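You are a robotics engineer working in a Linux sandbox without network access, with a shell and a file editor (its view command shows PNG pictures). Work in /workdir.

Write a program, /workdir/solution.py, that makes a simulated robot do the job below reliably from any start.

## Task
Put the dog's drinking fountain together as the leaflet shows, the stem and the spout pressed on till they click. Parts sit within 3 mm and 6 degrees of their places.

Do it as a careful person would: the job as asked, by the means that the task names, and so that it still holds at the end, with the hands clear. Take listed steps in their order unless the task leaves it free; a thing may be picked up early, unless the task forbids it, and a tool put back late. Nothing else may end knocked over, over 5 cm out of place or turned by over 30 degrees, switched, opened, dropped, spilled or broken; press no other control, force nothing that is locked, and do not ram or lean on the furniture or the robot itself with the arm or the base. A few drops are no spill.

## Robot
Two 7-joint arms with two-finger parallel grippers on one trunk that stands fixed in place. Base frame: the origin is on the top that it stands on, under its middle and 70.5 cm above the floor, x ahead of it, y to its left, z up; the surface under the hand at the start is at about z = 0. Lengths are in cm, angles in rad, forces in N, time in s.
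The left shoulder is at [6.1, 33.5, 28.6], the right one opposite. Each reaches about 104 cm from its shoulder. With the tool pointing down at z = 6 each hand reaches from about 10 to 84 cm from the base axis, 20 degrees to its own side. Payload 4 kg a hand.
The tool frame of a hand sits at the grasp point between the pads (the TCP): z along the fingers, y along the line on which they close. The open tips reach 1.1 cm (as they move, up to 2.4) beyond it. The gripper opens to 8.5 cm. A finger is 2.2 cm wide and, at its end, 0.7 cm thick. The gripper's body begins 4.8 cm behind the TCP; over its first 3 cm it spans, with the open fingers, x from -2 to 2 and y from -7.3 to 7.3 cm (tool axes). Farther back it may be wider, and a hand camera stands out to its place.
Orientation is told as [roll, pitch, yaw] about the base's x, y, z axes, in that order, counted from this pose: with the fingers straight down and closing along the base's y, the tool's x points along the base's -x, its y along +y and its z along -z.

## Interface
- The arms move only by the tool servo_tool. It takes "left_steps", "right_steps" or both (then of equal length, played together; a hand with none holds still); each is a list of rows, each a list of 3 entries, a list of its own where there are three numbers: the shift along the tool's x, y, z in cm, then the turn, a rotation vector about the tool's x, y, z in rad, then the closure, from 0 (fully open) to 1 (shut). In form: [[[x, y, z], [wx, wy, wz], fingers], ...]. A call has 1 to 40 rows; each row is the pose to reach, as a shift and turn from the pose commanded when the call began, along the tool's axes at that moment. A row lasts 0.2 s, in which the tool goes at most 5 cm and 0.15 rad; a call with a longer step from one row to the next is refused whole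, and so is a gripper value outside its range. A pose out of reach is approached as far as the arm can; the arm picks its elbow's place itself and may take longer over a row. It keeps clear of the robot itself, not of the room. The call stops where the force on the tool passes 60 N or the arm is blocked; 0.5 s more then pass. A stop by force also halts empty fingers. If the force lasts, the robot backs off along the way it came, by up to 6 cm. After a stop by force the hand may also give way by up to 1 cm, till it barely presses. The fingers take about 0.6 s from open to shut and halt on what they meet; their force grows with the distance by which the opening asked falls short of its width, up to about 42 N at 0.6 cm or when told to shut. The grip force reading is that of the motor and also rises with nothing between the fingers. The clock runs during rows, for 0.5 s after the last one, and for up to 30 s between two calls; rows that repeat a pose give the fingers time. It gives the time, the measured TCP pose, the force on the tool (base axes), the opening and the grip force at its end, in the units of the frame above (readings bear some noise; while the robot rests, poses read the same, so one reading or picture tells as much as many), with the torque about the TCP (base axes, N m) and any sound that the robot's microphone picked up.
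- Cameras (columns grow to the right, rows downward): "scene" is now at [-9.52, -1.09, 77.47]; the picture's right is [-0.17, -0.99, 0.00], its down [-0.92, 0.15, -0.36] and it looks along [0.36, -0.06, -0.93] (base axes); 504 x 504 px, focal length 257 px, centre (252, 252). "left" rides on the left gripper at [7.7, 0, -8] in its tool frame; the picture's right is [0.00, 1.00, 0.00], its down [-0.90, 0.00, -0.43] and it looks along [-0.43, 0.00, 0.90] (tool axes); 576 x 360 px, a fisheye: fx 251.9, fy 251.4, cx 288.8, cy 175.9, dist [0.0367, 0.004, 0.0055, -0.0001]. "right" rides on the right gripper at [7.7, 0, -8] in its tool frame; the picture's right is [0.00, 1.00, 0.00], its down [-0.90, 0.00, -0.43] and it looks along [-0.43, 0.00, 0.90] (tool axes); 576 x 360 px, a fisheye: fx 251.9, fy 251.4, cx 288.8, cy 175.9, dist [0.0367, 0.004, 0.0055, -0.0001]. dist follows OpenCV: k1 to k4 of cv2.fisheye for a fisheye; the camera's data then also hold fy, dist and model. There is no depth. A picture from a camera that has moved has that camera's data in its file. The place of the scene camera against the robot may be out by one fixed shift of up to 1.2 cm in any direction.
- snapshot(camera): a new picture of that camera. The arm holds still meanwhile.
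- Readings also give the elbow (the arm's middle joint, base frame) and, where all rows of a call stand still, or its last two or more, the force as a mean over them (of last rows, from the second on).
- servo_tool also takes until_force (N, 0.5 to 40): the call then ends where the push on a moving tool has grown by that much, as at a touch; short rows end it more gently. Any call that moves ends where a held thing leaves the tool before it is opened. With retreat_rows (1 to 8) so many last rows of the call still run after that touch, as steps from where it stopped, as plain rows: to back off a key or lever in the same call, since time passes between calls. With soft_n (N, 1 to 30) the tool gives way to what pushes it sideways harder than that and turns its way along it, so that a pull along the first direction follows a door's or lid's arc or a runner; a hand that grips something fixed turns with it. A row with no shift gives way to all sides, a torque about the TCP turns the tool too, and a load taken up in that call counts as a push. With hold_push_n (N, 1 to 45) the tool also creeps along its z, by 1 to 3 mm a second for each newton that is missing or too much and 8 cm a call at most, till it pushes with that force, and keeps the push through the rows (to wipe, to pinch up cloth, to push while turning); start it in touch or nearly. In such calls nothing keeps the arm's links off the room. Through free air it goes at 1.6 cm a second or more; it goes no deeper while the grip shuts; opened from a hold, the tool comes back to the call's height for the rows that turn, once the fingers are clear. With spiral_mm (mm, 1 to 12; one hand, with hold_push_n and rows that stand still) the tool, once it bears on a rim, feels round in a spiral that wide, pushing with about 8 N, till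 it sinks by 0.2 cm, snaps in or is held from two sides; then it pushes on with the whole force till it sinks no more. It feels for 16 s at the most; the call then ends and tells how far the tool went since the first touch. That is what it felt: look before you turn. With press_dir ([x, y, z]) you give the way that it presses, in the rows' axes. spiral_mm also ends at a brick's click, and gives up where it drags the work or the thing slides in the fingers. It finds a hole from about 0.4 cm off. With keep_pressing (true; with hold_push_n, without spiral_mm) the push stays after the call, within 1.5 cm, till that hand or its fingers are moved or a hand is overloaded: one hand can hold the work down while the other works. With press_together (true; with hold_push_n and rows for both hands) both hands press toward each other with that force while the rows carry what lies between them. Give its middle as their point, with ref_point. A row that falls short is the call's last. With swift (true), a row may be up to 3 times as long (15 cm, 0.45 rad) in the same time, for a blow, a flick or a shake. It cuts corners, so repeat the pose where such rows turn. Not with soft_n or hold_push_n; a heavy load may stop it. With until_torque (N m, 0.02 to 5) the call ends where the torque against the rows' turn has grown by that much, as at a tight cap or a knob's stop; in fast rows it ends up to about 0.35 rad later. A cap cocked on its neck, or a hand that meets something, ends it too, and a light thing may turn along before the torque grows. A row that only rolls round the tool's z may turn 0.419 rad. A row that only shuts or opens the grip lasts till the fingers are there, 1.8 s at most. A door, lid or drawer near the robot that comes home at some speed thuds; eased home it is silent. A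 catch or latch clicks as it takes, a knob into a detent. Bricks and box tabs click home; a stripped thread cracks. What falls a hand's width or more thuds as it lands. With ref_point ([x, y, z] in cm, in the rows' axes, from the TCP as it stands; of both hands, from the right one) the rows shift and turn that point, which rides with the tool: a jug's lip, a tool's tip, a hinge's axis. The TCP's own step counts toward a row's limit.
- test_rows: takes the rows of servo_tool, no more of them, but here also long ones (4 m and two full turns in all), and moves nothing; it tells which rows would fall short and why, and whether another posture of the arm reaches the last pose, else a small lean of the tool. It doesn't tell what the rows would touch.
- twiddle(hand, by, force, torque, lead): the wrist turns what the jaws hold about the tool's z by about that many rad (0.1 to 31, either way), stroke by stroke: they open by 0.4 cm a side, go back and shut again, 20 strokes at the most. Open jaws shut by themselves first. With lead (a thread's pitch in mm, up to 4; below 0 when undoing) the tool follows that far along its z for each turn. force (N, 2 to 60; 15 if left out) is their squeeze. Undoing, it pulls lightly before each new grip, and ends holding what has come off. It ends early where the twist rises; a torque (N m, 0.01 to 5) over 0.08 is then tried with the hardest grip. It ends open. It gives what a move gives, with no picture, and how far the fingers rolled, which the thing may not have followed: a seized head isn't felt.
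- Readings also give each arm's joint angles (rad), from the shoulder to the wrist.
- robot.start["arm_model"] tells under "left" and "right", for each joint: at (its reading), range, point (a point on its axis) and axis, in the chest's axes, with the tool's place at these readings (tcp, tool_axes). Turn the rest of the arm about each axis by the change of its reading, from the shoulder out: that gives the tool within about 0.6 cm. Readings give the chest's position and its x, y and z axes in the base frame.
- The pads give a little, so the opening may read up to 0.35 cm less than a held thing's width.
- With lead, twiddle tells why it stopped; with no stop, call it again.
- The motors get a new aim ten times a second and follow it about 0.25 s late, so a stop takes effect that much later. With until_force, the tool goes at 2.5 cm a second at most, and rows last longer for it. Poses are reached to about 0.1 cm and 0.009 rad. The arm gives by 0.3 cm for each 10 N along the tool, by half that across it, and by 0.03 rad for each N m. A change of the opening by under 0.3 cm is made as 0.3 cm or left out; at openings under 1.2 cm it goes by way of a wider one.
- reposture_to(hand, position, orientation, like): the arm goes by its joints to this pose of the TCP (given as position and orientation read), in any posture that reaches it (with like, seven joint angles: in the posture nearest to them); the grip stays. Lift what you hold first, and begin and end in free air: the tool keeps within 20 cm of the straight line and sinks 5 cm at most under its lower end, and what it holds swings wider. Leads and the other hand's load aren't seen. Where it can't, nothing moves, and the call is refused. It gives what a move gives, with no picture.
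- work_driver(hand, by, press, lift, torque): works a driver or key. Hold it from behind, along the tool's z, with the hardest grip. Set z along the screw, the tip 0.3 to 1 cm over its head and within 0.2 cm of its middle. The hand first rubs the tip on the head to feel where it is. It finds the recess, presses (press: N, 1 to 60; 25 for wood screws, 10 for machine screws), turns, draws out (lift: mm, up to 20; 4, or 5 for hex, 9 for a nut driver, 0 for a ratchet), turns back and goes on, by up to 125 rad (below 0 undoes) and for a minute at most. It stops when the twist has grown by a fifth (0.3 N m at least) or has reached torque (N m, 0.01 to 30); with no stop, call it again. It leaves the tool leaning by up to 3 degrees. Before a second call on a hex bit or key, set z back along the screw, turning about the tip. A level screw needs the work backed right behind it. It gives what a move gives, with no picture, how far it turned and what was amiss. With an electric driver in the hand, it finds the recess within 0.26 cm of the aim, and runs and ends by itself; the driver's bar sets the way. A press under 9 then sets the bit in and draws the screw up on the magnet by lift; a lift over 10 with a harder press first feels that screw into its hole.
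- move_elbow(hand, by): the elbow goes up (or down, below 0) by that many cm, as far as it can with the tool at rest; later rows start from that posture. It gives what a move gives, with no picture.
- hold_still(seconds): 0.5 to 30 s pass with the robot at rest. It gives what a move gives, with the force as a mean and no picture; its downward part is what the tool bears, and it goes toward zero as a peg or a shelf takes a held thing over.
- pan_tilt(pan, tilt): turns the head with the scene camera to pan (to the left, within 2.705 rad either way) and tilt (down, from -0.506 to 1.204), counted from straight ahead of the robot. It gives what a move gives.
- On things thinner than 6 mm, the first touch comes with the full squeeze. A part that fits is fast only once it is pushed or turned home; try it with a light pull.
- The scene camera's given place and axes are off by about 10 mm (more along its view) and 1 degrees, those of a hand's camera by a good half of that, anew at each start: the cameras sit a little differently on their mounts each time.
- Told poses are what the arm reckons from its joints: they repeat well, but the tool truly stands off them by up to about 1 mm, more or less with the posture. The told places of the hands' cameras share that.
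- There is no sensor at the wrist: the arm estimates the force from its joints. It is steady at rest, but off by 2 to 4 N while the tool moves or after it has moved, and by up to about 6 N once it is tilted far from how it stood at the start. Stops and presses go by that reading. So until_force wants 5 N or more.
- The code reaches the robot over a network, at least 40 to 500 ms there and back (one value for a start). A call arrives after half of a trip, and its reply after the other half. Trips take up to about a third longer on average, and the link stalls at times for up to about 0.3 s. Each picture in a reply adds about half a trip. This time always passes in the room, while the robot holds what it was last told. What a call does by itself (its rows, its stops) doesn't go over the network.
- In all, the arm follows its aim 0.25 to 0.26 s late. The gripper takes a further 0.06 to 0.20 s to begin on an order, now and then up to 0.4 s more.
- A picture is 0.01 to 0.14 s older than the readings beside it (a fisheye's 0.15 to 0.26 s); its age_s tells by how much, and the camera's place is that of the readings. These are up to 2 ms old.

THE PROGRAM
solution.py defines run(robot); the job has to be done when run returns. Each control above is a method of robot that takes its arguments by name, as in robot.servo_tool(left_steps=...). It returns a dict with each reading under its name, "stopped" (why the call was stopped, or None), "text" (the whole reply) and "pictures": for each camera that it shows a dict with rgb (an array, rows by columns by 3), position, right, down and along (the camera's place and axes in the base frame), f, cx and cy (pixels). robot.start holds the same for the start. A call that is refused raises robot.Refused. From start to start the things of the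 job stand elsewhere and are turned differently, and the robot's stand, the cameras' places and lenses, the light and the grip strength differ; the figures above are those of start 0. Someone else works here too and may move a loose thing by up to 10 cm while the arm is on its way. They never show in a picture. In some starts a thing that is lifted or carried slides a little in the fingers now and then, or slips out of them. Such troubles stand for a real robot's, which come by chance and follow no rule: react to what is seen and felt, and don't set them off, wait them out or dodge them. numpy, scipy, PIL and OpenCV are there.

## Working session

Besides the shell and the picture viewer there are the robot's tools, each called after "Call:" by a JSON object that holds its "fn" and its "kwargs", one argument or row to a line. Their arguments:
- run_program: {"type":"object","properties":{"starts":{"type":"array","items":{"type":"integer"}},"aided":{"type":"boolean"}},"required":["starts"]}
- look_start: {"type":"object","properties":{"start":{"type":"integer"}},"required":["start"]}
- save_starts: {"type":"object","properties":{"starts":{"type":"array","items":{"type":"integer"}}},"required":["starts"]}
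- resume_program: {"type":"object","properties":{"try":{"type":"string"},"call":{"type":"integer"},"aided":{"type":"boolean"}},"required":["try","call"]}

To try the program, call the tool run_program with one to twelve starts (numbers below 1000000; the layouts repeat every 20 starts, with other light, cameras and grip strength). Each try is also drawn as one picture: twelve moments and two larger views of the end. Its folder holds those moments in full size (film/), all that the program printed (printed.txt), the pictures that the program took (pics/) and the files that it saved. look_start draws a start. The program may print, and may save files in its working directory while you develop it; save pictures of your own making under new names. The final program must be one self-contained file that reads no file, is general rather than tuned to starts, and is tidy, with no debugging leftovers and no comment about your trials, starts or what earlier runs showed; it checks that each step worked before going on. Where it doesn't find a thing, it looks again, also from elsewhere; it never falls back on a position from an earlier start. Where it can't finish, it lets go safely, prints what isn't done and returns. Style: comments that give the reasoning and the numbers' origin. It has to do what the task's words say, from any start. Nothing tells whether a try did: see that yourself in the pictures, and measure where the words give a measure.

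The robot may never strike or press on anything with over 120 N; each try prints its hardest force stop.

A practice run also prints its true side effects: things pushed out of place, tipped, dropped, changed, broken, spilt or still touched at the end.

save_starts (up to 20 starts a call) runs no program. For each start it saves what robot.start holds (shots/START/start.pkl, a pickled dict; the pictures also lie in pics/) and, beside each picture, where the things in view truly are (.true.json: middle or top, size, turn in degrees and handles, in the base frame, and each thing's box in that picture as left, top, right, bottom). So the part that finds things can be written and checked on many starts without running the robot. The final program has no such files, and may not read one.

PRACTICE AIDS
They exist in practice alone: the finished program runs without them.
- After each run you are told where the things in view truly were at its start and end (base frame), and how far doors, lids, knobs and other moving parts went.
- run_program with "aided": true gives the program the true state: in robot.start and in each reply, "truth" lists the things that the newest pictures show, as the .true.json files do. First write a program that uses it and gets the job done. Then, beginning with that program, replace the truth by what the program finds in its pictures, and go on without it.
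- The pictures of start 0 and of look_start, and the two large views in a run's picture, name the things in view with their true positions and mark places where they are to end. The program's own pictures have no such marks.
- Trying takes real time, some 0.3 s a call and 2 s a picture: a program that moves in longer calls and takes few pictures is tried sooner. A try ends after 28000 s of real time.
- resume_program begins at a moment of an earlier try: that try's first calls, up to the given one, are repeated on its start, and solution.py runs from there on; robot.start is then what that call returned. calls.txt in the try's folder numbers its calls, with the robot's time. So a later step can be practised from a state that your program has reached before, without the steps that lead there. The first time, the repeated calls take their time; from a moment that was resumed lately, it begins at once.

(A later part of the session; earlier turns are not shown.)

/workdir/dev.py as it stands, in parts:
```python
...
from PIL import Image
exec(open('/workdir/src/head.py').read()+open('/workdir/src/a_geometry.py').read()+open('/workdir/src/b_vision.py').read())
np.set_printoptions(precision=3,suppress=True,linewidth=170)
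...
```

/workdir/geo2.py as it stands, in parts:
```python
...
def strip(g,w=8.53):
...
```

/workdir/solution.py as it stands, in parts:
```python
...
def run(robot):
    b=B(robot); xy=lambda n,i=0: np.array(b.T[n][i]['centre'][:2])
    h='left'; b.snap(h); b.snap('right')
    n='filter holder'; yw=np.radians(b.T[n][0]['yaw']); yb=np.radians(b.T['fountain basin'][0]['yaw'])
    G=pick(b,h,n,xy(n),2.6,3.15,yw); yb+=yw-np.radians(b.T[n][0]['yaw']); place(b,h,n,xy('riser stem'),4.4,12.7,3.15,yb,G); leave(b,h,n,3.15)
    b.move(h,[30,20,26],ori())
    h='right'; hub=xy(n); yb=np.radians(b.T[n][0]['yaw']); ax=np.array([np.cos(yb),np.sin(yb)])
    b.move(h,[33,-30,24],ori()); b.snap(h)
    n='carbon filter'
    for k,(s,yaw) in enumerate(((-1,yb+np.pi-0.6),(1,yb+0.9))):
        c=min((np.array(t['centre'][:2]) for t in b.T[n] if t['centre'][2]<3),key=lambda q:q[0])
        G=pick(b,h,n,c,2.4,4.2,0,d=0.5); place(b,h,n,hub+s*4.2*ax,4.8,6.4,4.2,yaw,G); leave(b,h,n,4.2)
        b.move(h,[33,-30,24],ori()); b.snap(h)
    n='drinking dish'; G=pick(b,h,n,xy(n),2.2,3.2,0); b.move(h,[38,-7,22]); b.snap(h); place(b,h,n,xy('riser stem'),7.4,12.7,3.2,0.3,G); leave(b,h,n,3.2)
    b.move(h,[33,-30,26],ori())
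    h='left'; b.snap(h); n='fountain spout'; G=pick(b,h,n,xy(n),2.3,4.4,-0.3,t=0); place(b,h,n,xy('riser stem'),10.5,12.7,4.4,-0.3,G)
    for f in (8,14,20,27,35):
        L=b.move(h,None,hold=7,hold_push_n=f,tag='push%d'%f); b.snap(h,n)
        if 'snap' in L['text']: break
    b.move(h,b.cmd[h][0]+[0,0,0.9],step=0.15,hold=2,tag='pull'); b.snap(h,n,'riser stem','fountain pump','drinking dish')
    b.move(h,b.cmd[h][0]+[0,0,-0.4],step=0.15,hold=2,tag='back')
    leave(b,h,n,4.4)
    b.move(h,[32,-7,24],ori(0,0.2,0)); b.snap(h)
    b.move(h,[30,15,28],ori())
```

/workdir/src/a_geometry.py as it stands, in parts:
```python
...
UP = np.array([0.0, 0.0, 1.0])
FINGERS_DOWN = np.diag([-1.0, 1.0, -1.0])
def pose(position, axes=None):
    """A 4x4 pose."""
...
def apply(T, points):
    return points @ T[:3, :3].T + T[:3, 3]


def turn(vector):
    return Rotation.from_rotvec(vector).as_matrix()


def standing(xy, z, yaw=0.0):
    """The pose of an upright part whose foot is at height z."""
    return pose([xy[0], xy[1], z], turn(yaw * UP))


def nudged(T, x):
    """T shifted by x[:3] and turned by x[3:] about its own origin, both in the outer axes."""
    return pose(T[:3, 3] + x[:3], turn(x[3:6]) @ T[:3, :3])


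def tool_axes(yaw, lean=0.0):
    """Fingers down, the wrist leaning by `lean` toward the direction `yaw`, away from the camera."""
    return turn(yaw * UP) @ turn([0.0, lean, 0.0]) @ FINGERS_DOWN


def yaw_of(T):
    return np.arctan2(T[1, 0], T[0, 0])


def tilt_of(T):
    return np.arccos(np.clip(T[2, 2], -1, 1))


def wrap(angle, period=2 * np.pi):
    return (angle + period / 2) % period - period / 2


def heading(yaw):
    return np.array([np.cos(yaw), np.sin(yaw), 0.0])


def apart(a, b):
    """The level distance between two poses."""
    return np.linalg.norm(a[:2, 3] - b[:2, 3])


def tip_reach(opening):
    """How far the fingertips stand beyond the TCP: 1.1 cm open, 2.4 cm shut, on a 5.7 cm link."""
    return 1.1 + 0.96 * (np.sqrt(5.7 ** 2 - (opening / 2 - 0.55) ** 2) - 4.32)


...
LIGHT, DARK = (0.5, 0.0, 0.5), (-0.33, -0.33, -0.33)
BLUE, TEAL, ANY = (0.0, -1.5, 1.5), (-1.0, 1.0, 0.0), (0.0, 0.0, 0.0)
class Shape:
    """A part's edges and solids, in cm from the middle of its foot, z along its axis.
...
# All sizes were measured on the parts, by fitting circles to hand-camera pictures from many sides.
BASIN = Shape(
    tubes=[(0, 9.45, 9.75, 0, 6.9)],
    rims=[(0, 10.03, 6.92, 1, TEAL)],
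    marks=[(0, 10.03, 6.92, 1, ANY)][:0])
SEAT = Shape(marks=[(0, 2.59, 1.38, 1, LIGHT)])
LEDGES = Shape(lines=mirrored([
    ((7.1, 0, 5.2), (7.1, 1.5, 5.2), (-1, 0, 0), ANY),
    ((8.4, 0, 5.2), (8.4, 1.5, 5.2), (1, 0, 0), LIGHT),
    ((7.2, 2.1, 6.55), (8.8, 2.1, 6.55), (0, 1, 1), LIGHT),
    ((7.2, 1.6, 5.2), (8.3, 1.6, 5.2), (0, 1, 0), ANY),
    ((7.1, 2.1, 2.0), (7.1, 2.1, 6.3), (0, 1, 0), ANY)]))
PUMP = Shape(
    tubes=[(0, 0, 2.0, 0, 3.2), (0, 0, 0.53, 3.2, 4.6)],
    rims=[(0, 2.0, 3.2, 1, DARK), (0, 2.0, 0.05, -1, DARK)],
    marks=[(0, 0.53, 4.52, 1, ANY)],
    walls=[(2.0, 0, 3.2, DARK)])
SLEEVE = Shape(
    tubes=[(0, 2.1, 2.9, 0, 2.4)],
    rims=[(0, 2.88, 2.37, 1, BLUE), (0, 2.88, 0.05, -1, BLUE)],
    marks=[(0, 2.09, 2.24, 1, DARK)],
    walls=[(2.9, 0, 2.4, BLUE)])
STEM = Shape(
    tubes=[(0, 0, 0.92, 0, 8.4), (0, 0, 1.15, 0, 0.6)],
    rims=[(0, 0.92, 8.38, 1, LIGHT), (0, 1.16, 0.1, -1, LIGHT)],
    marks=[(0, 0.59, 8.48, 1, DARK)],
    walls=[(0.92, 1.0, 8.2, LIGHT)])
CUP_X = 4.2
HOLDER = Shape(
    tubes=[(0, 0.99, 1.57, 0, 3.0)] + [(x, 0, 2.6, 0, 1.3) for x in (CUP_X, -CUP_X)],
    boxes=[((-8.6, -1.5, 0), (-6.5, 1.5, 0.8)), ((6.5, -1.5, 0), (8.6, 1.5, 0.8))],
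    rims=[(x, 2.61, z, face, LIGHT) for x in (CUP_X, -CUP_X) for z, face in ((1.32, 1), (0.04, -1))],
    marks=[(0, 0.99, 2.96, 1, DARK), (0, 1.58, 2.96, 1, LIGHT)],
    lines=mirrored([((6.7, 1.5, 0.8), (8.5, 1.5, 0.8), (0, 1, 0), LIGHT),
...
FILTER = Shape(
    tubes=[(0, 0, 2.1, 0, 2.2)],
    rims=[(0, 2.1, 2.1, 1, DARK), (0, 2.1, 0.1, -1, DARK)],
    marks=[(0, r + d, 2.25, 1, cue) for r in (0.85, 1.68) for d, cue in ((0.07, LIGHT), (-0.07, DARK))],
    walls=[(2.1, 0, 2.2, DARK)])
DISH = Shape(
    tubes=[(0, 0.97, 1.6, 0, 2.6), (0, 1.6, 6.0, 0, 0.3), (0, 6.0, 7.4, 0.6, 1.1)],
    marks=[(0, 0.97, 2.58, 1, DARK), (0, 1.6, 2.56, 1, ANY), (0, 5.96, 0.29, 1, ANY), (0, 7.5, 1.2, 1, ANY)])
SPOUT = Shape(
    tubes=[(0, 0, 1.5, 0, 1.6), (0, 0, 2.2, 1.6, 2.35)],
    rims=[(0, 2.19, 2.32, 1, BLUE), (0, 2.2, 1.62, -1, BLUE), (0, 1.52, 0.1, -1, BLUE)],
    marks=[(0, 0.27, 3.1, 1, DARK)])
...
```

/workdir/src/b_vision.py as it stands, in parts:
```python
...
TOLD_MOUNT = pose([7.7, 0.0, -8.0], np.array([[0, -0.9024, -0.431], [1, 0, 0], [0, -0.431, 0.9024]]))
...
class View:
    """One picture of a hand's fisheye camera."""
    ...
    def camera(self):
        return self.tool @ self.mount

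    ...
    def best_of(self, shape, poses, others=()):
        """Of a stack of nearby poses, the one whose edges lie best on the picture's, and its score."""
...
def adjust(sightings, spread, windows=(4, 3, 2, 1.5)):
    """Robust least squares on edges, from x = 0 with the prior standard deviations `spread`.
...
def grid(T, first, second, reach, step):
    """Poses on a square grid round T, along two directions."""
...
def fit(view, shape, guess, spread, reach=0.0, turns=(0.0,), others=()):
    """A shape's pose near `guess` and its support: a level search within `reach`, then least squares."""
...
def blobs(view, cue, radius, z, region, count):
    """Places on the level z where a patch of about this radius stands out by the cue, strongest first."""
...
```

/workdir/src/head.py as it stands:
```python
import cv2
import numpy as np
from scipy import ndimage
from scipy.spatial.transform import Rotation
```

```bash
cd /workdir; python3 - <<'EOF'
s=open('src/a_geometry.py').read()
s=s.replace("""BASIN = Shape(
    tubes=[(0, 9.45, 9.75, 0, 6.9)],
    rims=[(0, 10.03, 6.92, 1, TEAL)],
    marks=[(0, 10.03, 6.92, 1, ANY)][:0])""","""BASIN = Shape(tubes=[(0, 9.5, 9.8, 0, 6.9)], rims=[(0, 10.03, 6.92, 1, TEAL)])""")
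open('src/a_geometry.py','w').write(s)
EOF
cat > src/c_arm.py <<'EOF'
# ---------------------------------------------------------------- moving

OPEN = 8.53
SAFE_TIPS = 16.5   # fingertips pass over the finished fountain, 14.4 cm tall, at this height


class Trouble(Exception):
    """A step didn't work; it may be tried again."""


class Arm:
    """One arm with its gripper and camera.

    Poses are in the work frame: the base frame, shifted so that this arm's camera sees the
    table at z = 0 and the basin where the other arm's camera sees it.
    """

    def __init__(self, robot, side):
        self.robot, self.side = robot, side
        self.shoulder = np.array([6.1, 33.5 if side == "left" else -33.5, 28.6])
        self.mount = TOLD_MOUNT
        self.frame_shift = np.zeros(3)
        self.reading_shift = np.zeros(3)
        self.snapped = False
        self.read(robot.start)
        self.closure = float(np.clip(1 - self.opening / OPEN, 0, 1))

    def read(self, reply):
        axes = Rotation.from_euler("xyz", reply[self.side + "_orientation"]).as_matrix() @ FINGERS_DOWN
        self.told = pose(reply[self.side + "_position"], axes)
        self.opening = reply[self.side + "_width"]
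        self.force = np.array(reply[self.side + "_force"])
        self.elbow = np.array(reply[self.side + "_elbow"])
        self.stopped = reply["stopped"]
        self.snapped |= any(line.startswith("heard") and ("snap" in line or "click" in line)
                            for line in reply["text"].splitlines())

    @property
    def tool(self):
        return nudged(self.told, [*(self.reading_shift + self.frame_shift), 0, 0, 0])

    def look(self):
        view = View(self.robot.snapshot(camera=self.side)["pictures"][self.side], self.mount, self.opening)
        # The TCP reading and the camera's told place differ by a steady millimetre or so.
        self.reading_shift = view.tool[:3, 3] - self.told[:3, 3]
        view.tool[:3, 3] += self.frame_shift
        return view

    def wait(self, seconds):
        self.read(self.robot.hold_still(seconds=seconds))

    def rows_through(self, poses):
        steps = np.linalg.inv(self.tool) @ np.array(poses)
        return [[step[:3, 3].tolist(), Rotation.from_matrix(step[:3, :3]).as_rotvec().tolist(), self.closure]
                for step in steps]

    def play(self, poses, **options):
        self.read(self.robot.servo_tool(**{self.side + "_steps": self.rows_through(poses)}, **options))

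    @staticmethod
    def way(start, goal, step):
        """Poses along a straight line. The yaw never passes behind the robot, where the wrist's range ends."""
        yaws = [np.arctan2(-T[0, 1], T[1, 1]) for T in (start, goal)]
        rests = [turn(-yaw * UP) @ T[:3, :3] for yaw, T in zip(yaws, (start, goal))]
        lean = Rotation.from_matrix(rests[1] @ rests[0].T).as_rotvec()
        shift, swing = goal[:3, 3] - start[:3, 3], yaws[1] - yaws[0]
        count = int(max(np.linalg.norm(shift) / step, np.hypot(swing, np.linalg.norm(lean)) / 0.13)) + 1
        return [pose(start[:3, 3] + shift * t, turn((yaws[0] + swing * t) * UP) @ turn(lean * t) @ rests[0])
                for t in np.arange(1, count + 1) / count]

    def go(self, *goals, step=3.5, within=0.3):
        """Through free air to each goal in turn, and then closer if it ends more than `within` off."""
        for _ in range(3):
            poses = []
            for goal in goals:
                poses += self.way(poses[-1] if poses else self.tool, goal, step)
            poses.append(poses[-1])   # one row of rest, since pictures are a quarter second old
            for first in range(0, len(poses), 40):
                self.play(poses[first:first + 40])
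                if self.stopped:
                    raise Trouble(f"the {self.side} arm {self.stopped}")
            goals = goals[-1:]
            miss = np.linalg.inv(self.tool) @ goals[0]
            off, askew = np.linalg.norm(miss[:3, 3]), Rotation.from_matrix(miss[:3, :3]).magnitude()
            if off < within and askew < 0.012:
                return
        if off > 0.5 or askew > 0.05:
            raise Trouble(f"the {self.side} arm falls {off:.1f} cm short")

    def travel(self, goal, height, within=0.3):
        """Straight up until the TCP is at `height`, across, and straight down to the goal."""
        corners = [raised(T, height - T[2, 3]) for T in (self.tool, goal) if T[2, 3] < height - 0.3]
        self.go(*corners, goal, within=within)

    def rise(self, by):
        """Straight up, with no aim: after a touch the arm stands off the pose that it was told."""
        self.play(self.way(self.tool, raised(self.tool, by), 2.0))

    def feel_down(self, by, force, step=0.4):
        """Straight down by `by` cm, or until something pushes back. Tells whether something did."""
        self.play(self.way(self.tool, raised(self.tool, -by), max(step, by / 38)), until_force=force)
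        return self.stopped is not None

    def press(self, force, seconds=1.4, **options):
        """Push straight down with this force, however the tool leans."""
        down = (-self.tool[2, :3]).tolist()
        self.play([self.tool] * round(seconds / 0.2), hold_push_n=force, press_dir=down, **options)

    def set_opening(self, opening, now=True):
        self.closure = float(np.clip(1 - opening / OPEN, 0, 1))
        if now:
            self.play([self.tool] * 3)

    def park(self):
        """Up and out to its own side, where it leaves the basin to the other arm."""
        self.travel(pose([31, 0.8 * self.shoulder[1], 26], tool_axes(0, 0.2)), SAFE_TIPS + 2.5, within=1.0)

    def reaches(self, T):
        """The wrist lies 31 cm behind the TCP; the elbow lets it be 24.3 to 73.5 cm from the shoulder."""
        return 25.6 < np.linalg.norm(T[:3, 3] - 31 * T[:3, 2] - self.shoulder) < 71
EOF
python3 - <<'EOF'
s=open('/workdir/src/a_geometry.py').read()
s=s.replace('''def tool_axes(''','''def raised(T, by):
    return nudged(T, np.array([0, 0, by, 0, 0, 0]))


def tool_axes(''')
s=s.replace("return pose(T[:3, 3] + x[:3], turn(x[3:6]) @ T[:3, :3])","return pose(T[:3, 3] + x[:3], turn(x[3:6]) @ T[:3, :3])")
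open('/workdir/src/a_geometry.py','w').write(s)
EOF
cat > src/d_job.py <<'EOF'
# ---------------------------------------------------------------- the job

TRAY = 0.4                    # height of the trays' floors
TABLE = (6, 52, -64, 52)      # x and y range in which things are looked for
GOOD_FIT = 0.6                # true fits find 0.7 to 1 of their edge points, false ones under a half


@dataclass(eq=False)
class Part:
    name: str
    shape: Shape
    cue: tuple      # what makes it stand out from afar ...
    patch: tuple    # ... and the radius and height of that patch
    side: float     # y at which it is first looked for
    height: float
    width: float    # where it is gripped
    grip: float     # height of the grip above its foot
    entry: float    # height of its foot where it first meets its mate
    seat: float     # height of its foot when it is home
    over: float     # height of the tallest thing that it is carried over
    squeeze: float = None
    clicks: bool = False


# In the leaflet's order; its first picture is the basin, which stays where it stands.
# The fingertips end 0.5 cm under the grip: above the seat ring and the cups' rims.
PARTS = [
    Part("pump", PUMP, DARK, (2.0, 2.4), 24, 4.6, 4.0, 2.3, 1.4, 0.8, 8.9),
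    Part("foam sleeve", SLEEVE, BLUE, (2.9, 1.8), 24, 2.4, 5.8, 1.4, 5.4, 1.6, 8.9, squeeze=0.35),
    Part("stem", STEM, LIGHT, (1.0, 4.0), 24, 8.5, 1.84, 3.5, 5.4, 4.2, 7.0, clicks=True),
    Part("filter holder", HOLDER, LIGHT, (3.0, 1.5), 24, 3.0, 3.14, 2.0, 12.7, 5.2, 12.7),
    Part("first filter", FILTER, DARK, (2.1, 1.8), -38, 2.2, 4.2, 1.8, 6.5, 5.6, 12.7),
    Part("second filter", FILTER, DARK, (2.1, 1.8), -38, 2.2, 4.2, 1.8, 6.5, 5.6, 12.7),
    Part("dish", DISH, DARK, (1.0, 2.6), -38, 2.6, 3.2, 1.6, 12.7, 8.2, 12.7),
    Part("spout", SPOUT, BLUE, (2.2, 2.4), 24, 3.1, 4.4, 1.7, 12.7, 11.3, 12.7, clicks=True),
]


def calibrate(arm, views, basin):
    """Find how the camera sits on the hand, from the pads' strips and several views of the basin.

    The strips tie the camera to the fingers; the basin, seen from places far apart, settles
    its aim and the table's height. Returns the basin's pose as this arm sees it.
    """
    first = views[0].mount

    def sightings(x):
        found, T = [], nudged(basin, [*x[6:9], 0, 0, 0])
        for view in views:
            view.mount = first @ pose(x[:3], turn(x[3:6]))
            found += [(view, view.strips, view.tool, ()), (view, BASIN, T, ()), (view, SEAT, T, [(BASIN, T)])]
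        return found

    found = sightings(adjust(sightings, [0.5] * 3 + [0.01] * 3 + [1, 1, 0.2], (5, 4, 3, 2, 1.5)))
    if min(view.support(shape, T) for view, shape, T, _ in found if shape is not SEAT) < GOOD_FIT:
        raise Trouble(f"the {arm.side} camera's pictures of the basin don't agree")
    arm.mount = views[0].mount
    return found[1][2]


def rough_mount(view):
    """The camera's place on the hand from the pads' strips alone. It is told to within about 1.5 cm."""
    right, down, along = view.camera[:3, :3].T
    tool, _ = max((view.best_of(view.strips, grid(nudged(view.tool, [*(depth * along), 0, 0, 0]), right, down, 1.8, 0.09))
                   for depth in np.arange(-1.8, 1.9, 0.3)), key=lambda found: found[1])
    first = np.linalg.inv(tool) @ view.camera

    def sightings(x):
        view.mount = first @ pose(x[:3], turn(x[3:6]))
        return [(view, view.strips, view.tool, ())]

    sightings(adjust(sightings, [0.5] * 3 + [0.007] * 3))
    return view.mount


def clearance(tool, opening, things):
    """The least distance from the hand and its camera to the outsides of standing things."""
    y, tip = opening / 2, tip_reach(opening)
    boxes = [((-1.1, -y - 1.5, -3), (1.1, y + 1.5, tip)), ((-2, -y - 3.6, -8), (2, y + 3.6, -2.5)),
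             ((-4, -5, -20), (4, 5, -7.8)), ((4, -3, -12), (10.5, 3, -6))]
    ring = np.array([heading(a) for a in np.linspace(0, 2 * np.pi, 24, endpoint=False)])
    points = [apply(np.linalg.inv(tool) @ T, ring * outer + [x, 0, z])
              for shape, T in things for x, _, outer, z0, z1 in shape.tubes for z in np.linspace(z0, z1, 5)]
    if not points:
        return np.inf
    points = np.vstack(points)
    return min(np.linalg.norm(points - np.clip(points, low, high), axis=1).min() for low, high in boxes)


class Job:
    def __init__(self, robot):
        self.left, self.right = Arm(robot, "left"), Arm(robot, "right")
        self.basin = None   # its pose, with x along the ledges
        self.placed = {}    # part -> its pose in the basin's frame

    def arm_for(self, y):
        """The arm on that side; the other one makes room."""
        arm, other = (self.left, self.right) if y > self.basin[1, 3] else (self.right, self.left)
        if abs(other.tool[1, 3] - other.shoulder[1]) > 12 or other.tool[2, 3] < 24:
            other.park()
        return arm

    def built(self):
        """The basin and what is in it, as (shape, pose)."""
        return [(BASIN, self.basin)] + [(part.shape, self.basin @ T) for part, T in self.placed.items()]

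    # ---- the basin

    def spot_basin(self, view):
        found = [fit(view, BASIN, standing(xy, 0), [1, 1, 0, 0, 0, 0], reach=5)
                 for xy in blobs(view, TEAL, 8, 4, TABLE, 3)]
        T, support = max(found, key=lambda f: f[1], default=(None, 0))
        return T if support > GOOD_FIT else None

    def ledge_yaw(self, view, T):
        """The basin at T, turned so that its ledges lie where the picture has them."""
        others = [(BASIN, T)] + [(part.shape, T @ P) for part, P in self.placed.items()]
        turned = [standing(T[:2, 3], 0, yaw) for yaw in np.radians(np.arange(-180, 0, 1.5))]
        best, _ = max((view.best_of(LEDGES, P[None], others) for P in turned), key=lambda found: found[1])
        return fit(view, LEDGES, best, [0, 0, 0, 0, 0, 0.05], others=others)

    def prepare(self, arm):
        """Find the basin with this arm's camera and calibrate the camera on it."""
        out = np.sign(arm.shoulder[1])
        for x, y in ((33, 4), (33, 20), (42, 0), (33, -12)):
            arm.set_opening(OPEN, now=False)
            arm.travel(pose([x, out * y, 28], tool_axes(0, 0.2)), 28)
            views = [arm.look()]
            arm.mount = rough_mount(views[0])
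            basin = self.spot_basin(views[0])
            if basin is None:
                continue
            for dx, dy, opening in ((3, -6, 2.5), (8, 6, OPEN)):
                arm.set_opening(opening, now=False)
                arm.go(pose([basin[0, 3] + dx, basin[1, 3] + out * dy, 15], tool_axes(0, 0.2)))
                arm.wait(0.5)
                views.append(arm.look())
            try:
                basin = calibrate(arm, views, basin)
            except Trouble as trouble:
                print(trouble)
                continue
            agreed = self.basin is not None and apart(self.basin, basin) < 0.4
            arm.frame_shift += standing((self.basin if agreed else basin)[:2, 3], 0)[:3, 3] - basin[:3, 3]
            self.basin, _ = self.ledge_yaw(self.view_of(arm, basin[:2, 3], 13, 0), standing((self.basin if agreed else basin)[:2, 3], 0))
            return
        raise Trouble("the basin isn't found")

    def view_of(self, arm, xy, height, yaw, back=0.0):
        """A picture from straight over xy (or `back` cm short of it), with the TCP at this height."""
        axes = tool_axes(yaw, 0.15)
        camera_offset = axes @ TOLD_MOUNT[:3, 3]
        place = np.array([*(xy - camera_offset[:2]), height]) - back * heading(yaw)
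        arm.travel(pose(place, axes), height)
        return arm.look()

    def follow_basin(self, view, others=()):
        """Update the basin's place from its rim. Tells whether it still stands where it stood."""
        T, support = fit(view, BASIN, self.basin, [0.3, 0.3, 0, 0, 0, 0], others=[*others, *self.built()[1:]])
        if support < GOOD_FIT or apart(T, self.basin) > 0.5:
            return False
        self.basin = T
        return True

    # ---- finding and taking a part

    def spot(self, view, part):
        """Where the part stands in this view, away from the basin, or None."""
        found = []
        for xy in blobs(view, part.cue, *part.patch, TABLE, 10):
            if np.linalg.norm(xy - self.basin[:2, 3]) < 10.5:
                continue
            if part.shape is HOLDER:
                turns = np.radians(np.arange(-180, 0, 7.5))
                T, support = fit(view, HOLDER, standing(xy, TRAY), [1, 1, 0, 0, 0, 0.2], 5, turns, self.built())
            else:
                T, support = fit(view, part.shape, standing(xy, TRAY), [1, 1, 0, 0, 0, 0], 3, others=self.built())
            # A filter has much the pump's outline, but only the filter has rings.
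            if support > GOOD_FIT and not (part.shape is PUMP and
                                           fit(view, FILTER, T, [1, 1, 0, 0, 0, 0], 1.5)[1] > support - 0.1):
                found.append((support, T))
        return max(found, key=lambda f: f[0])[1] if found else None

    def find(self, part):
        """Look for the part from over its tray, then from elsewhere. Returns its pose and its neighbours."""
        for x, y in ((32, part.side), (38, part.side + 9), (30, part.side - 9), (34, 0), (32, -part.side)):
            arm = self.arm_for(y)
            arm.set_opening(OPEN, now=False)
            arm.travel(pose([x, y, 24], tool_axes(0, 0.22)), SAFE_TIPS + 2.5, within=1.0)
            view = arm.look()
            T = self.spot(view, part)
            if T is not None:
                later = [p for p in PARTS[PARTS.index(part) + 1:] if p.side == part.side]
                near = [(p.shape, self.spot(view, p)) for p in later]
                return T, [(shape, P) for shape, P in near if P is not None and apart(P, T) > 2]
        raise Trouble(f"the {part.name} isn't found")

    def plan_grip(self, arm, part, T, things):
        """The tool's pose for the grip: as upright as the arm's reach allows, and clear of other things."""
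        if part.shape is HOLDER:
            # Across the hub, between the cups; the fingers fit there up to 20 degrees off square.
            along = wrap(yaw_of(T), np.pi)
            yaws = [(along + half + off, 1.2 * abs(off)) for half in (-np.pi, 0, np.pi) for off in (0, -0.3, 0.3)]
        else:
            yaws = [(yaw, 0.0) for yaw in np.arange(-1.5, 1.6, 0.25)]
        options = []
        for yaw, cost in yaws:
            for lean in np.arange(0, 0.75, 0.03):
                axes = tool_axes(yaw, lean)
                # A leaning pad's corner dips by 1.1 cm * sin(lean); the grip goes up by part of that.
                point = T[:3, 3] + UP * (part.grip + 0.7 * np.sin(lean))
                tool = pose(point - axes[:, 2] * (tip_reach(part.width) - 0.8), axes)
                if abs(yaw) < 2.1 and arm.reaches(tool):
                    room = min(clearance(raised(tool, up), min(OPEN, part.width + 2.4), things) for up in (0, 3))
                    options.append((cost + lean + 0.12 * abs(yaw) + 0.5 * max(0, 1.5 - room), tool))
                    break
        if not options:
            raise Trouble(f"the {part.name} is out of reach")
        return min(options, key=lambda option: option[0])[1]

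    def take(self, part):
        """Grip the part and lift it. Returns the arm and the part's pose in the tool frame."""
        T, near = self.find(part)
        spread = [0.5, 0.5, 0, 0, 0, 0.1 * (part.shape is HOLDER)]
        for _ in range(6):
            arm = self.arm_for(T[1, 3])
            tool = self.plan_grip(arm, part, T, near + self.built())
            drop = max(4.5, part.height - part.grip + 2.5)
            arm.set_opening(part.width + 2.4, now=False)
            arm.travel(raised(tool, drop), SAFE_TIPS + 2.5)
            view = arm.look()
            now, support = fit(view, part.shape, T, spread, 1.5)
            if support < GOOD_FIT or apart(now, T) > 0.7:
                # Someone has moved it, and may still be at it.
                print(f"the {part.name} isn't where it was seen; looking again")
                arm.wait(2.0)
                T, near = self.find(part)
                continue
            tool[:3, 3] += now[:3, 3] - T[:3, 3]
            T = now
            arm.go(raised(tool, drop - 0.5), within=0.15)
            blocked = arm.feel_down(arm.tool[2, 3] - tool[2, 3], 8, step=0.5)
            view = arm.look()
            now, support = fit(view, part.shape, T, spread, 0.6)
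            if blocked or support < GOOD_FIT or apart(now, T) > 0.3:
                print(f"the fingers aren't round the {part.name}; looking again")
                arm.rise(drop)
                T, near = self.find(part)
                continue
            arm.set_opening(part.width - part.squeeze if part.squeeze else 0)
            if abs(arm.opening - part.width) > 0.45:
                print(f"the grip on the {part.name} is {arm.opening} cm wide; looking again")
                arm.set_opening(part.width + 2.4)
                arm.rise(drop)
                T, near = self.find(part)
                continue
            held = np.linalg.inv(arm.tool) @ now
            held[1, 3] = 0   # the jaws centre what they hold
            return arm, held
        raise Trouble(f"the {part.name} can't be gripped")

    def check_grip(self, arm, part, held, view):
        """The part's pose in the tool frame as the picture shows it now; it may have slid or swung."""
        if arm.opening < part.width - 0.6:
            raise Trouble(f"the {part.name} has left the fingers")
        grip = pose(UP * part.grip)

        def settle(guess, spread):
            def at(x):
                return view.tool @ nudged(guess @ grip, x) @ np.linalg.inv(grip)
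            T = at(adjust(lambda x: [(view, part.shape, at(x), ())], spread))
            return np.linalg.inv(view.tool) @ T, view.support(part.shape, T)

        swivel = 0.02 * (part.shape is HOLDER)
        firm, support = settle(held, [0.05, 0.05, 0.05, 0, 0, swivel])
        starts = [view.best_of(part.shape, grid(view.tool @ nudged(held @ grip, [0, 0, 0, 0, swing, 0]) @ np.linalg.inv(grip),
                                                view.tool[:3, 0], view.tool[:3, 2], 1.5, 0.1))
                  for swing in (0, -0.1, 0.1, -0.2, 0.2, -0.35, 0.35)]
        start, _ = max(starts, key=lambda found: found[1])
        loose, loose_support = settle(np.linalg.inv(view.tool) @ start, [0.5, 0.1, 0.5, 0.01, 0.1, swivel])
        self.note("grip", part, view, firm, support, loose, loose_support)
        if max(support, loose_support) < GOOD_FIT - 0.1:
            raise Trouble(f"the {part.name} isn't seen in the fingers")
        return loose if loose_support > support + 0.08 else firm

    def note(self, *what):
        pass

    # ---- putting a part in

    def home(self, part):
        """The part's place in the basin's frame, by what is in there already."""
        by_shape = {p.shape: T for p, T in self.placed.items()}
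        if part.shape is FILTER:
            end = -1 if part is PARTS[4] else 1
            return standing(apply(by_shape[HOLDER], np.array([end * CUP_X, 0, 0])), part.seat)
        return standing(by_shape.get(STEM, by_shape.get(PUMP, np.eye(4)))[:2, 3], part.seat)

    def aim(self, arm, part, held):
        """The tool's pose with the part upright at its place."""
        target = self.basin @ self.home(part)
        pivot = np.linalg.inv(held)
        now = arm.tool @ held
        tool_yaw = np.arctan2(-arm.tool[0, 1], arm.tool[1, 1])
        if part.shape is HOLDER:
            yaw = yaw_of(now) + wrap(yaw_of(self.basin) - yaw_of(now), np.pi)
        else:
            wanted = -0.3 * np.sign(arm.shoulder[1])
            if part.shape is FILTER:
                # The fingers pass on either side of the hub, and the hand leans away from the stem.
                outward = np.arctan2(*(target[:2, 3] - self.basin[:2, 3])[::-1])
                wanted = outward - 0.5 * np.sign(outward)
            yaw = yaw_of(now) + wanted - tool_yaw
        return standing(target[:2, 3], part.seat, yaw) @ pivot

    def measure_mate(self, view, part, in_hand):
        """Refine the place of what the part goes onto, from a picture in which that is in plain view."""
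        if not self.follow_basin(view, [in_hand]):
            raise Trouble("the basin has moved")
        for mate, T in self.placed.items():
            if mate.shape in (STEM, HOLDER):
                others = [in_hand] + [thing for thing in self.built() if thing[0] is not mate.shape]
                spread = [0.15, 0.15, 0, 0, 0, 0.02 * (mate.shape is HOLDER)]
                now, support = fit(view, mate.shape, self.basin @ T, spread, others=others)
                self.note("mate", mate, view, now, support)
                if support > GOOD_FIT:
                    self.placed[mate] = np.linalg.inv(self.basin) @ now

    def put(self, arm, part, held):
        """Carry the held part over, line it up and lower it until it is home."""
        arm.go(raised(arm.tool, part.over + 2 - TRAY), step=2.5, within=1.0)
        seated = self.aim(arm, part, held)
        high = raised(seated, part.over + 2 - part.seat)
        # From here the camera looks straight down on the mate, past the part in the hand.
        aside = seated[:3, 1] * 5 * (part.shape is HOLDER) - seated[:3, 0] * [1, 1, 0] * (9.5 if part.shape is DISH else 5)
        arm.go(nudged(high, [*aside, 0, 0, 0]))
        view = arm.look()
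        held = self.check_grip(arm, part, held, view)
        self.measure_mate(view, part, (part.shape, view.tool @ held))
        for attempt in range(4):
            seated = self.aim(arm, part, held)
            arm.travel(raised(seated, part.entry + 0.8 - part.seat), arm.tool[2, 3], within=0.15)
            view = arm.look()
            held = self.check_grip(arm, part, held, view)
            seated = self.aim(arm, part, held)
            arm.go(raised(seated, part.entry + 0.5 - part.seat), within=0.08)
            arm.snapped = False
            arm.feel_down(part.entry + 0.5 - part.seat + 0.6, 6)
            short = (arm.tool @ held)[2, 3] - part.seat
            self.note("down", part, arm, held, short)
            if short < 0.35:
                return held
            print(f"the {part.name} stops {short:.1f} cm above its place; lining it up again")
            arm.rise(part.entry + 1 - part.seat - short)
        raise Trouble(f"the {part.name} doesn't go in")

    def click(self, arm):
        """Press harder and harder, up to the 45 N that a push fit may need, until the snap is heard."""
        for force in (15, 25, 35, 45):
            if not arm.snapped:
                arm.press(force)
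        arm.press(3, seconds=1.0)
        return arm.snapped

    def install(self, part):
        arm, held = self.take(part)
        held = self.put(arm, part, held)
        T = arm.tool @ held
        if part.clicks and not self.click(arm):
            print(f"the {part.name} didn't click")
        arm.set_opening(part.width + 1.6)
        arm.rise(3)
        arm.go(raised(arm.tool, max(0, SAFE_TIPS + 2.5 - arm.tool[2, 3])), within=1.0)
        arm.set_opening(OPEN, now=False)
        view = self.view_of(arm, self.basin[:2, 3], max(19, part.seat + 10), 0, back=4)
        guess = standing(T[:2, 3], part.seat, yaw_of(T))
        self.follow_basin(view, [(part.shape, guess)])
        now, support = fit(view, part.shape, guess, [0.1, 0.1, 0.3, 0.03, 0.03, 0.03 * (part.shape is HOLDER)], others=self.built())
        self.note("check", part, view, now, support)
        level, _ = fit(view, part.shape, guess, [0.1, 0.1, 0, 0, 0, 0.03 * (part.shape is HOLDER)], others=self.built())
        self.placed[part] = np.linalg.inv(self.basin) @ level


def run(robot, job_class=Job):
    job = job_class(robot)
    job.left.park()
    job.prepare(job.right)
    job.right.park()
    job.prepare(job.left)
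    for part in PARTS:
        job.install(part)
    job.left.park()
    job.right.park()
EOF
sed -i 's/^import cv2/from dataclasses import dataclass\n\nimport cv2/' src/head.py
cat > src/z_dev.py <<'EOF'


# ======== dev wrapper
import pickle as _pk, traceback as _tb, time as _time
np.set_printoptions(precision=2,suppress=True,linewidth=200)
_TN={'pump':'fountain pump','foam sleeve':'foam sleeve','stem':'riser stem','filter holder':'filter holder','first filter':'carbon filter','second filter':'carbon filter','dish':'drinking dish','spout':'fountain spout'}
class _Rec:
    def __init__(s,r):
        s.r=r; s.start=r.start; s.Refused=r.Refused; s.log=[('start',{},r.start)]; s.truth=[]; s.t=0; s.low=99
    def __getattr__(s,n):
        f=getattr(s.r,n)
        def g(**kw):
            rep=f(**kw); s.log.append((n,kw,rep)); s.t=rep.get('time',s.t)
            if n=='snapshot': s.truth=rep.get('truth') or []
            for h in ('left','right'):
                if h+'_elbow' in rep: s.low=min(s.low,rep[h+'_elbow'][2])
            ex=[l[:170] for l in rep['text'].split('\n') if not l.startswith(('left_','right_','time','chest','head','taken')) and 'joints allow' not in l and 'as much as was asked' not in l]
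            if ex and n!='test_rows': print('   #%d t=%s'%(len(s.log)-1,s.t),ex)
            return rep
        return g
def _err(rec,part,T):
    c=apply(T,UP*part.height/2); L=[t for t in rec.truth if t['name']==_TN[part.name]]
    if not L: return ''
    t=min(L,key=lambda t:np.linalg.norm(c-t['centre']))
    return 'err %s tilt %.0f/%s'%(c-t['centre'],np.degrees(tilt_of(T)),t.get('tilt'))+(' yaw %.1f'%wrap(np.degrees(yaw_of(T))-t['yaw'],180) if part.shape is HOLDER and 'yaw' in t else '')
def _note(self,kind,part,*a):
    rec=self.left.robot; n='  .%d %s %s'%(len(rec.log)-1,kind,part.name)
    if kind=='grip':
        view,firm,s,loose,ls=a; print(n,'firm %.2f'%s,firm[:3,3],_err(rec,part,view.tool@firm),'| loose %.2f'%ls,loose[:3,3],_err(rec,part,view.tool@loose))
    elif kind=='down':
        arm,held,short=a; print(n,'short %.2f'%short,'F',arm.force,'at',(arm.tool@held)[:3,3],'lean %.2f'%np.arccos(-arm.tool[2,2]))
    else:
        view,T,s=a; print(n,'%.2f'%s,T[:3,3],_err(rec,part,T),'basin',self.basin[:2,3],'%.1f'%np.degrees(yaw_of(self.basin)))
Job.note=_note
_run=run
def run(robot):
    rec=_Rec(robot); t0=_time.process_time()
    try: _run(rec)
    except Exception: _tb.print_exc(file=__import__('sys').stdout)
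    print('lowest elbow',rec.low,'cpu %.0f'%(_time.process_time()-t0))
    if not getattr(robot,'replay',0): _pk.dump(rec.log,open('log.pkl','wb'))
    for k in range(1): print('\n'*getattr(robot,'pad',0))
EOF
cat > build.sh <<'EOF'
#!/bin/bash
cd /workdir
python3 - "$@" <<'PY'
import sys
parts=[open('src/'+f).read().strip('\n') for f in ('head.py','a_geometry.py','b_vision.py','c_arm.py','d_job.py')]
s='\n\n\n'.join(parts)+'\n'
if len(sys.argv)>1 and sys.argv[1]=='dev': s+=open('src/z_dev.py').read()
open('solution.py','w').write(s)
PY
EOF
chmod +x build.sh; ./build.sh dev; python3 -c "import solution"
```

```text
(no output)
```

Call:
{"fn": "run_program", "kwargs": {
  "starts": [1],
  "aided": true
}}

```text
start 1: the program crashed; ended at 107 s after 83 calls; force stops 0; side effects: ft pump is still touched; picture: runs/007_start1/film.png
truly, at the start (base frame, cm): fountain basin middle [28.0, -7.7, 3.5], turned -91.0 degrees; fountain pump middle [25.5, 23.0, 2.7], turned -86.0 degrees; foam sleeve middle [24.8, 32.5, 1.6], turned -86.0 degrees; filter holder middle [34.9, 29.7, 1.9], turned -86.0 degrees; drinking dish middle [29.5, -46.8, 1.7], turned -79.0 degrees; carbon filter middle [22.4, -33.4, 1.5], turned -79.0 degrees; carbon filter middle [31.2, -31.7, 1.5], turned -79.0 degrees; riser stem middle [26.0, 15.1, 4.7], turned -86.0 degrees; fountain spout middle [36.0, 15.2, 2.0], turned -86.0 degrees; coffee dripper middle [50.7, -67.8, 15.9], turned 170.0 degrees; fountain leaflet middle [54.0, 18.0, 13.3], turned -90.0 degrees; coffee carafe middle [50.4, -67.7, 5.8], turned 170.0 degrees; coffee pad middle [40.0, -62.5, 1.8], turned 0.0 degrees; filter tray middle [28.5, -41.9, 0.6], turned -79.0 degrees; coffee pad middle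 [40.0, -62.5, 0.6], turned 0.0 degrees; coffee mill crank middle [29.0, -78.7, 19.8], turned to 0.0 degrees (shut 0.0, open 360.0)
truly, at the end (base frame, cm): fountain basin middle [28.6, -8.0, 3.5], turned -91.0 degrees; fountain pump middle [28.6, -7.9, 3.9], turned -60.0 degrees; foam sleeve middle [24.8, 32.5, 1.6], turned -86.0 degrees; filter holder middle [34.8, 29.7, 1.9], turned -86.0 degrees; drinking dish middle [29.5, -46.8, 1.7], turned -79.0 degrees; carbon filter middle [22.4, -33.4, 1.5], turned -79.0 degrees; carbon filter middle [31.2, -31.7, 1.5], turned -79.0 degrees; riser stem middle [26.0, 15.1, 4.7], turned -86.0 degrees; fountain spout middle [36.0, 15.2, 2.0], turned -86.0 degrees; filter tray middle [28.5, -41.9, 0.6], turned -79.0 degrees; pump tray middle [30.3, 25.4, 1.2], turned -86.0 degrees; fountain leaflet middle [54.0, 18.0, 13.3], turned -90.0 degrees; coffee pad middle [40.0, -62.5, 1.8], turned 0.0 degrees; coffee pad middle [40.0, -62.5, 0.6], turned 0.0 degrees
truly, parts that move: coffee mill crank turns from 0 (shut) to 360 (open) degrees: 0 at the start, 0 to 0 on the way, 0 at the end
e arm can: row 1 (row 1: joint 6, 7 at its end (1 is at the shoulder); short by 0.5 cm and 0.0 rad)']
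   #14 t=19.1 ['right hand out of reach, approached as far as the arm can: row 1 (row 1: joint 6, 7 at its end (1 is at the shoulder); short by 0.5 cm and 0.0 rad)']
the left camera's pictures of the basin don't agree
  .55 grip pump firm 0.76 [-0.28 -0.03  3.76] err [ 0.55  0.08 -0.07] tilt 1/0 | loose 0.77 [-0.17 -0.    3.79] err [ 0.74  0.04 -0.11] tilt 7/0
  .57 grip pump firm 0.53 [-0.27 -0.06  3.77] err [ 0.53  0.   -0.05] tilt 1/0 | loose 0.70 [ 0.38 -0.09  3.15] err [-0.02  0.17  0.63] tilt 1/0
  .61 down pump short 1.23 F [ 0.2  1.8 -0.7] at [28.09 -7.56  2.03] lean 0.10
the pump stops 1.2 cm above its place; lining it up again
  .64 grip pump firm 0.50 [ 0.39 -0.07  3.15] err [-0.03  0.22  0.61] tilt 1/1 | loose 0.78 [ 1.01 -0.07  2.71] err [-0.36  0.32  1.1 ] tilt 6/1
  .68 down pump short 1.31 F [-0.7  0.5  0.4] at [28.39 -7.75  2.11] lean 0.01
the pump stops 1.3 cm above its place; lining it up again
  .71 grip pump firm 0.49 [ 0.99 -0.07  2.68] err [-0.25  0.3   0.9 ] tilt 1/12 | loose 0.78 [ 0.47 -0.06  2.89] err [-0.16  0.28  0.65] tilt 11/12
  .75 down pump short 0.74 F [1.5 0.4 1.3] at [28.49 -7.77  1.54] lean 0.17
the pump stops 0.7 cm above its place; lining it up again
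  .78 grip pump firm 0.60 [ 0.47 -0.06  2.87] err [-0.09  0.2   0.75] tilt 1/1 | loose 0.67 [ 0.02 -0.06  2.9 ] err [-0.06  0.17  0.61] tilt 10/1
  .82 down pump short 0.77 F [ 0.8  1.1 -0.4] at [28.51 -7.76  1.57] lean 0.17
the pump stops 0.8 cm above its place; lining it up again
Traceback (most recent call last):
  File "solution.py", line 944, in run
    try: _run(rec)
         ~~~~^^^^^
  File "solution.py", line 904, in run
    job.install(part)
    ~~~~~~~~~~~^^^^^^
  File "solution.py", line 880, in install
    held = self.put(arm, part, held)
  File "solution.py", line 868, in put
    raise Trouble(f"the {part.name} doesn't go in")
<run_path>.Trouble: the pump doesn't go in
lowest elbow 45.79 cpu 17
Traceback (most recent call last):
  File "solution.py", line 948, in run
    for k in range(1): print('\n'*getattr(robot,'pad',0))
                             ~~~~^~~~~~~~~~~~~~~~~~~~~~~
TypeError: can't multiply sequence by non-int of type 'function'
```

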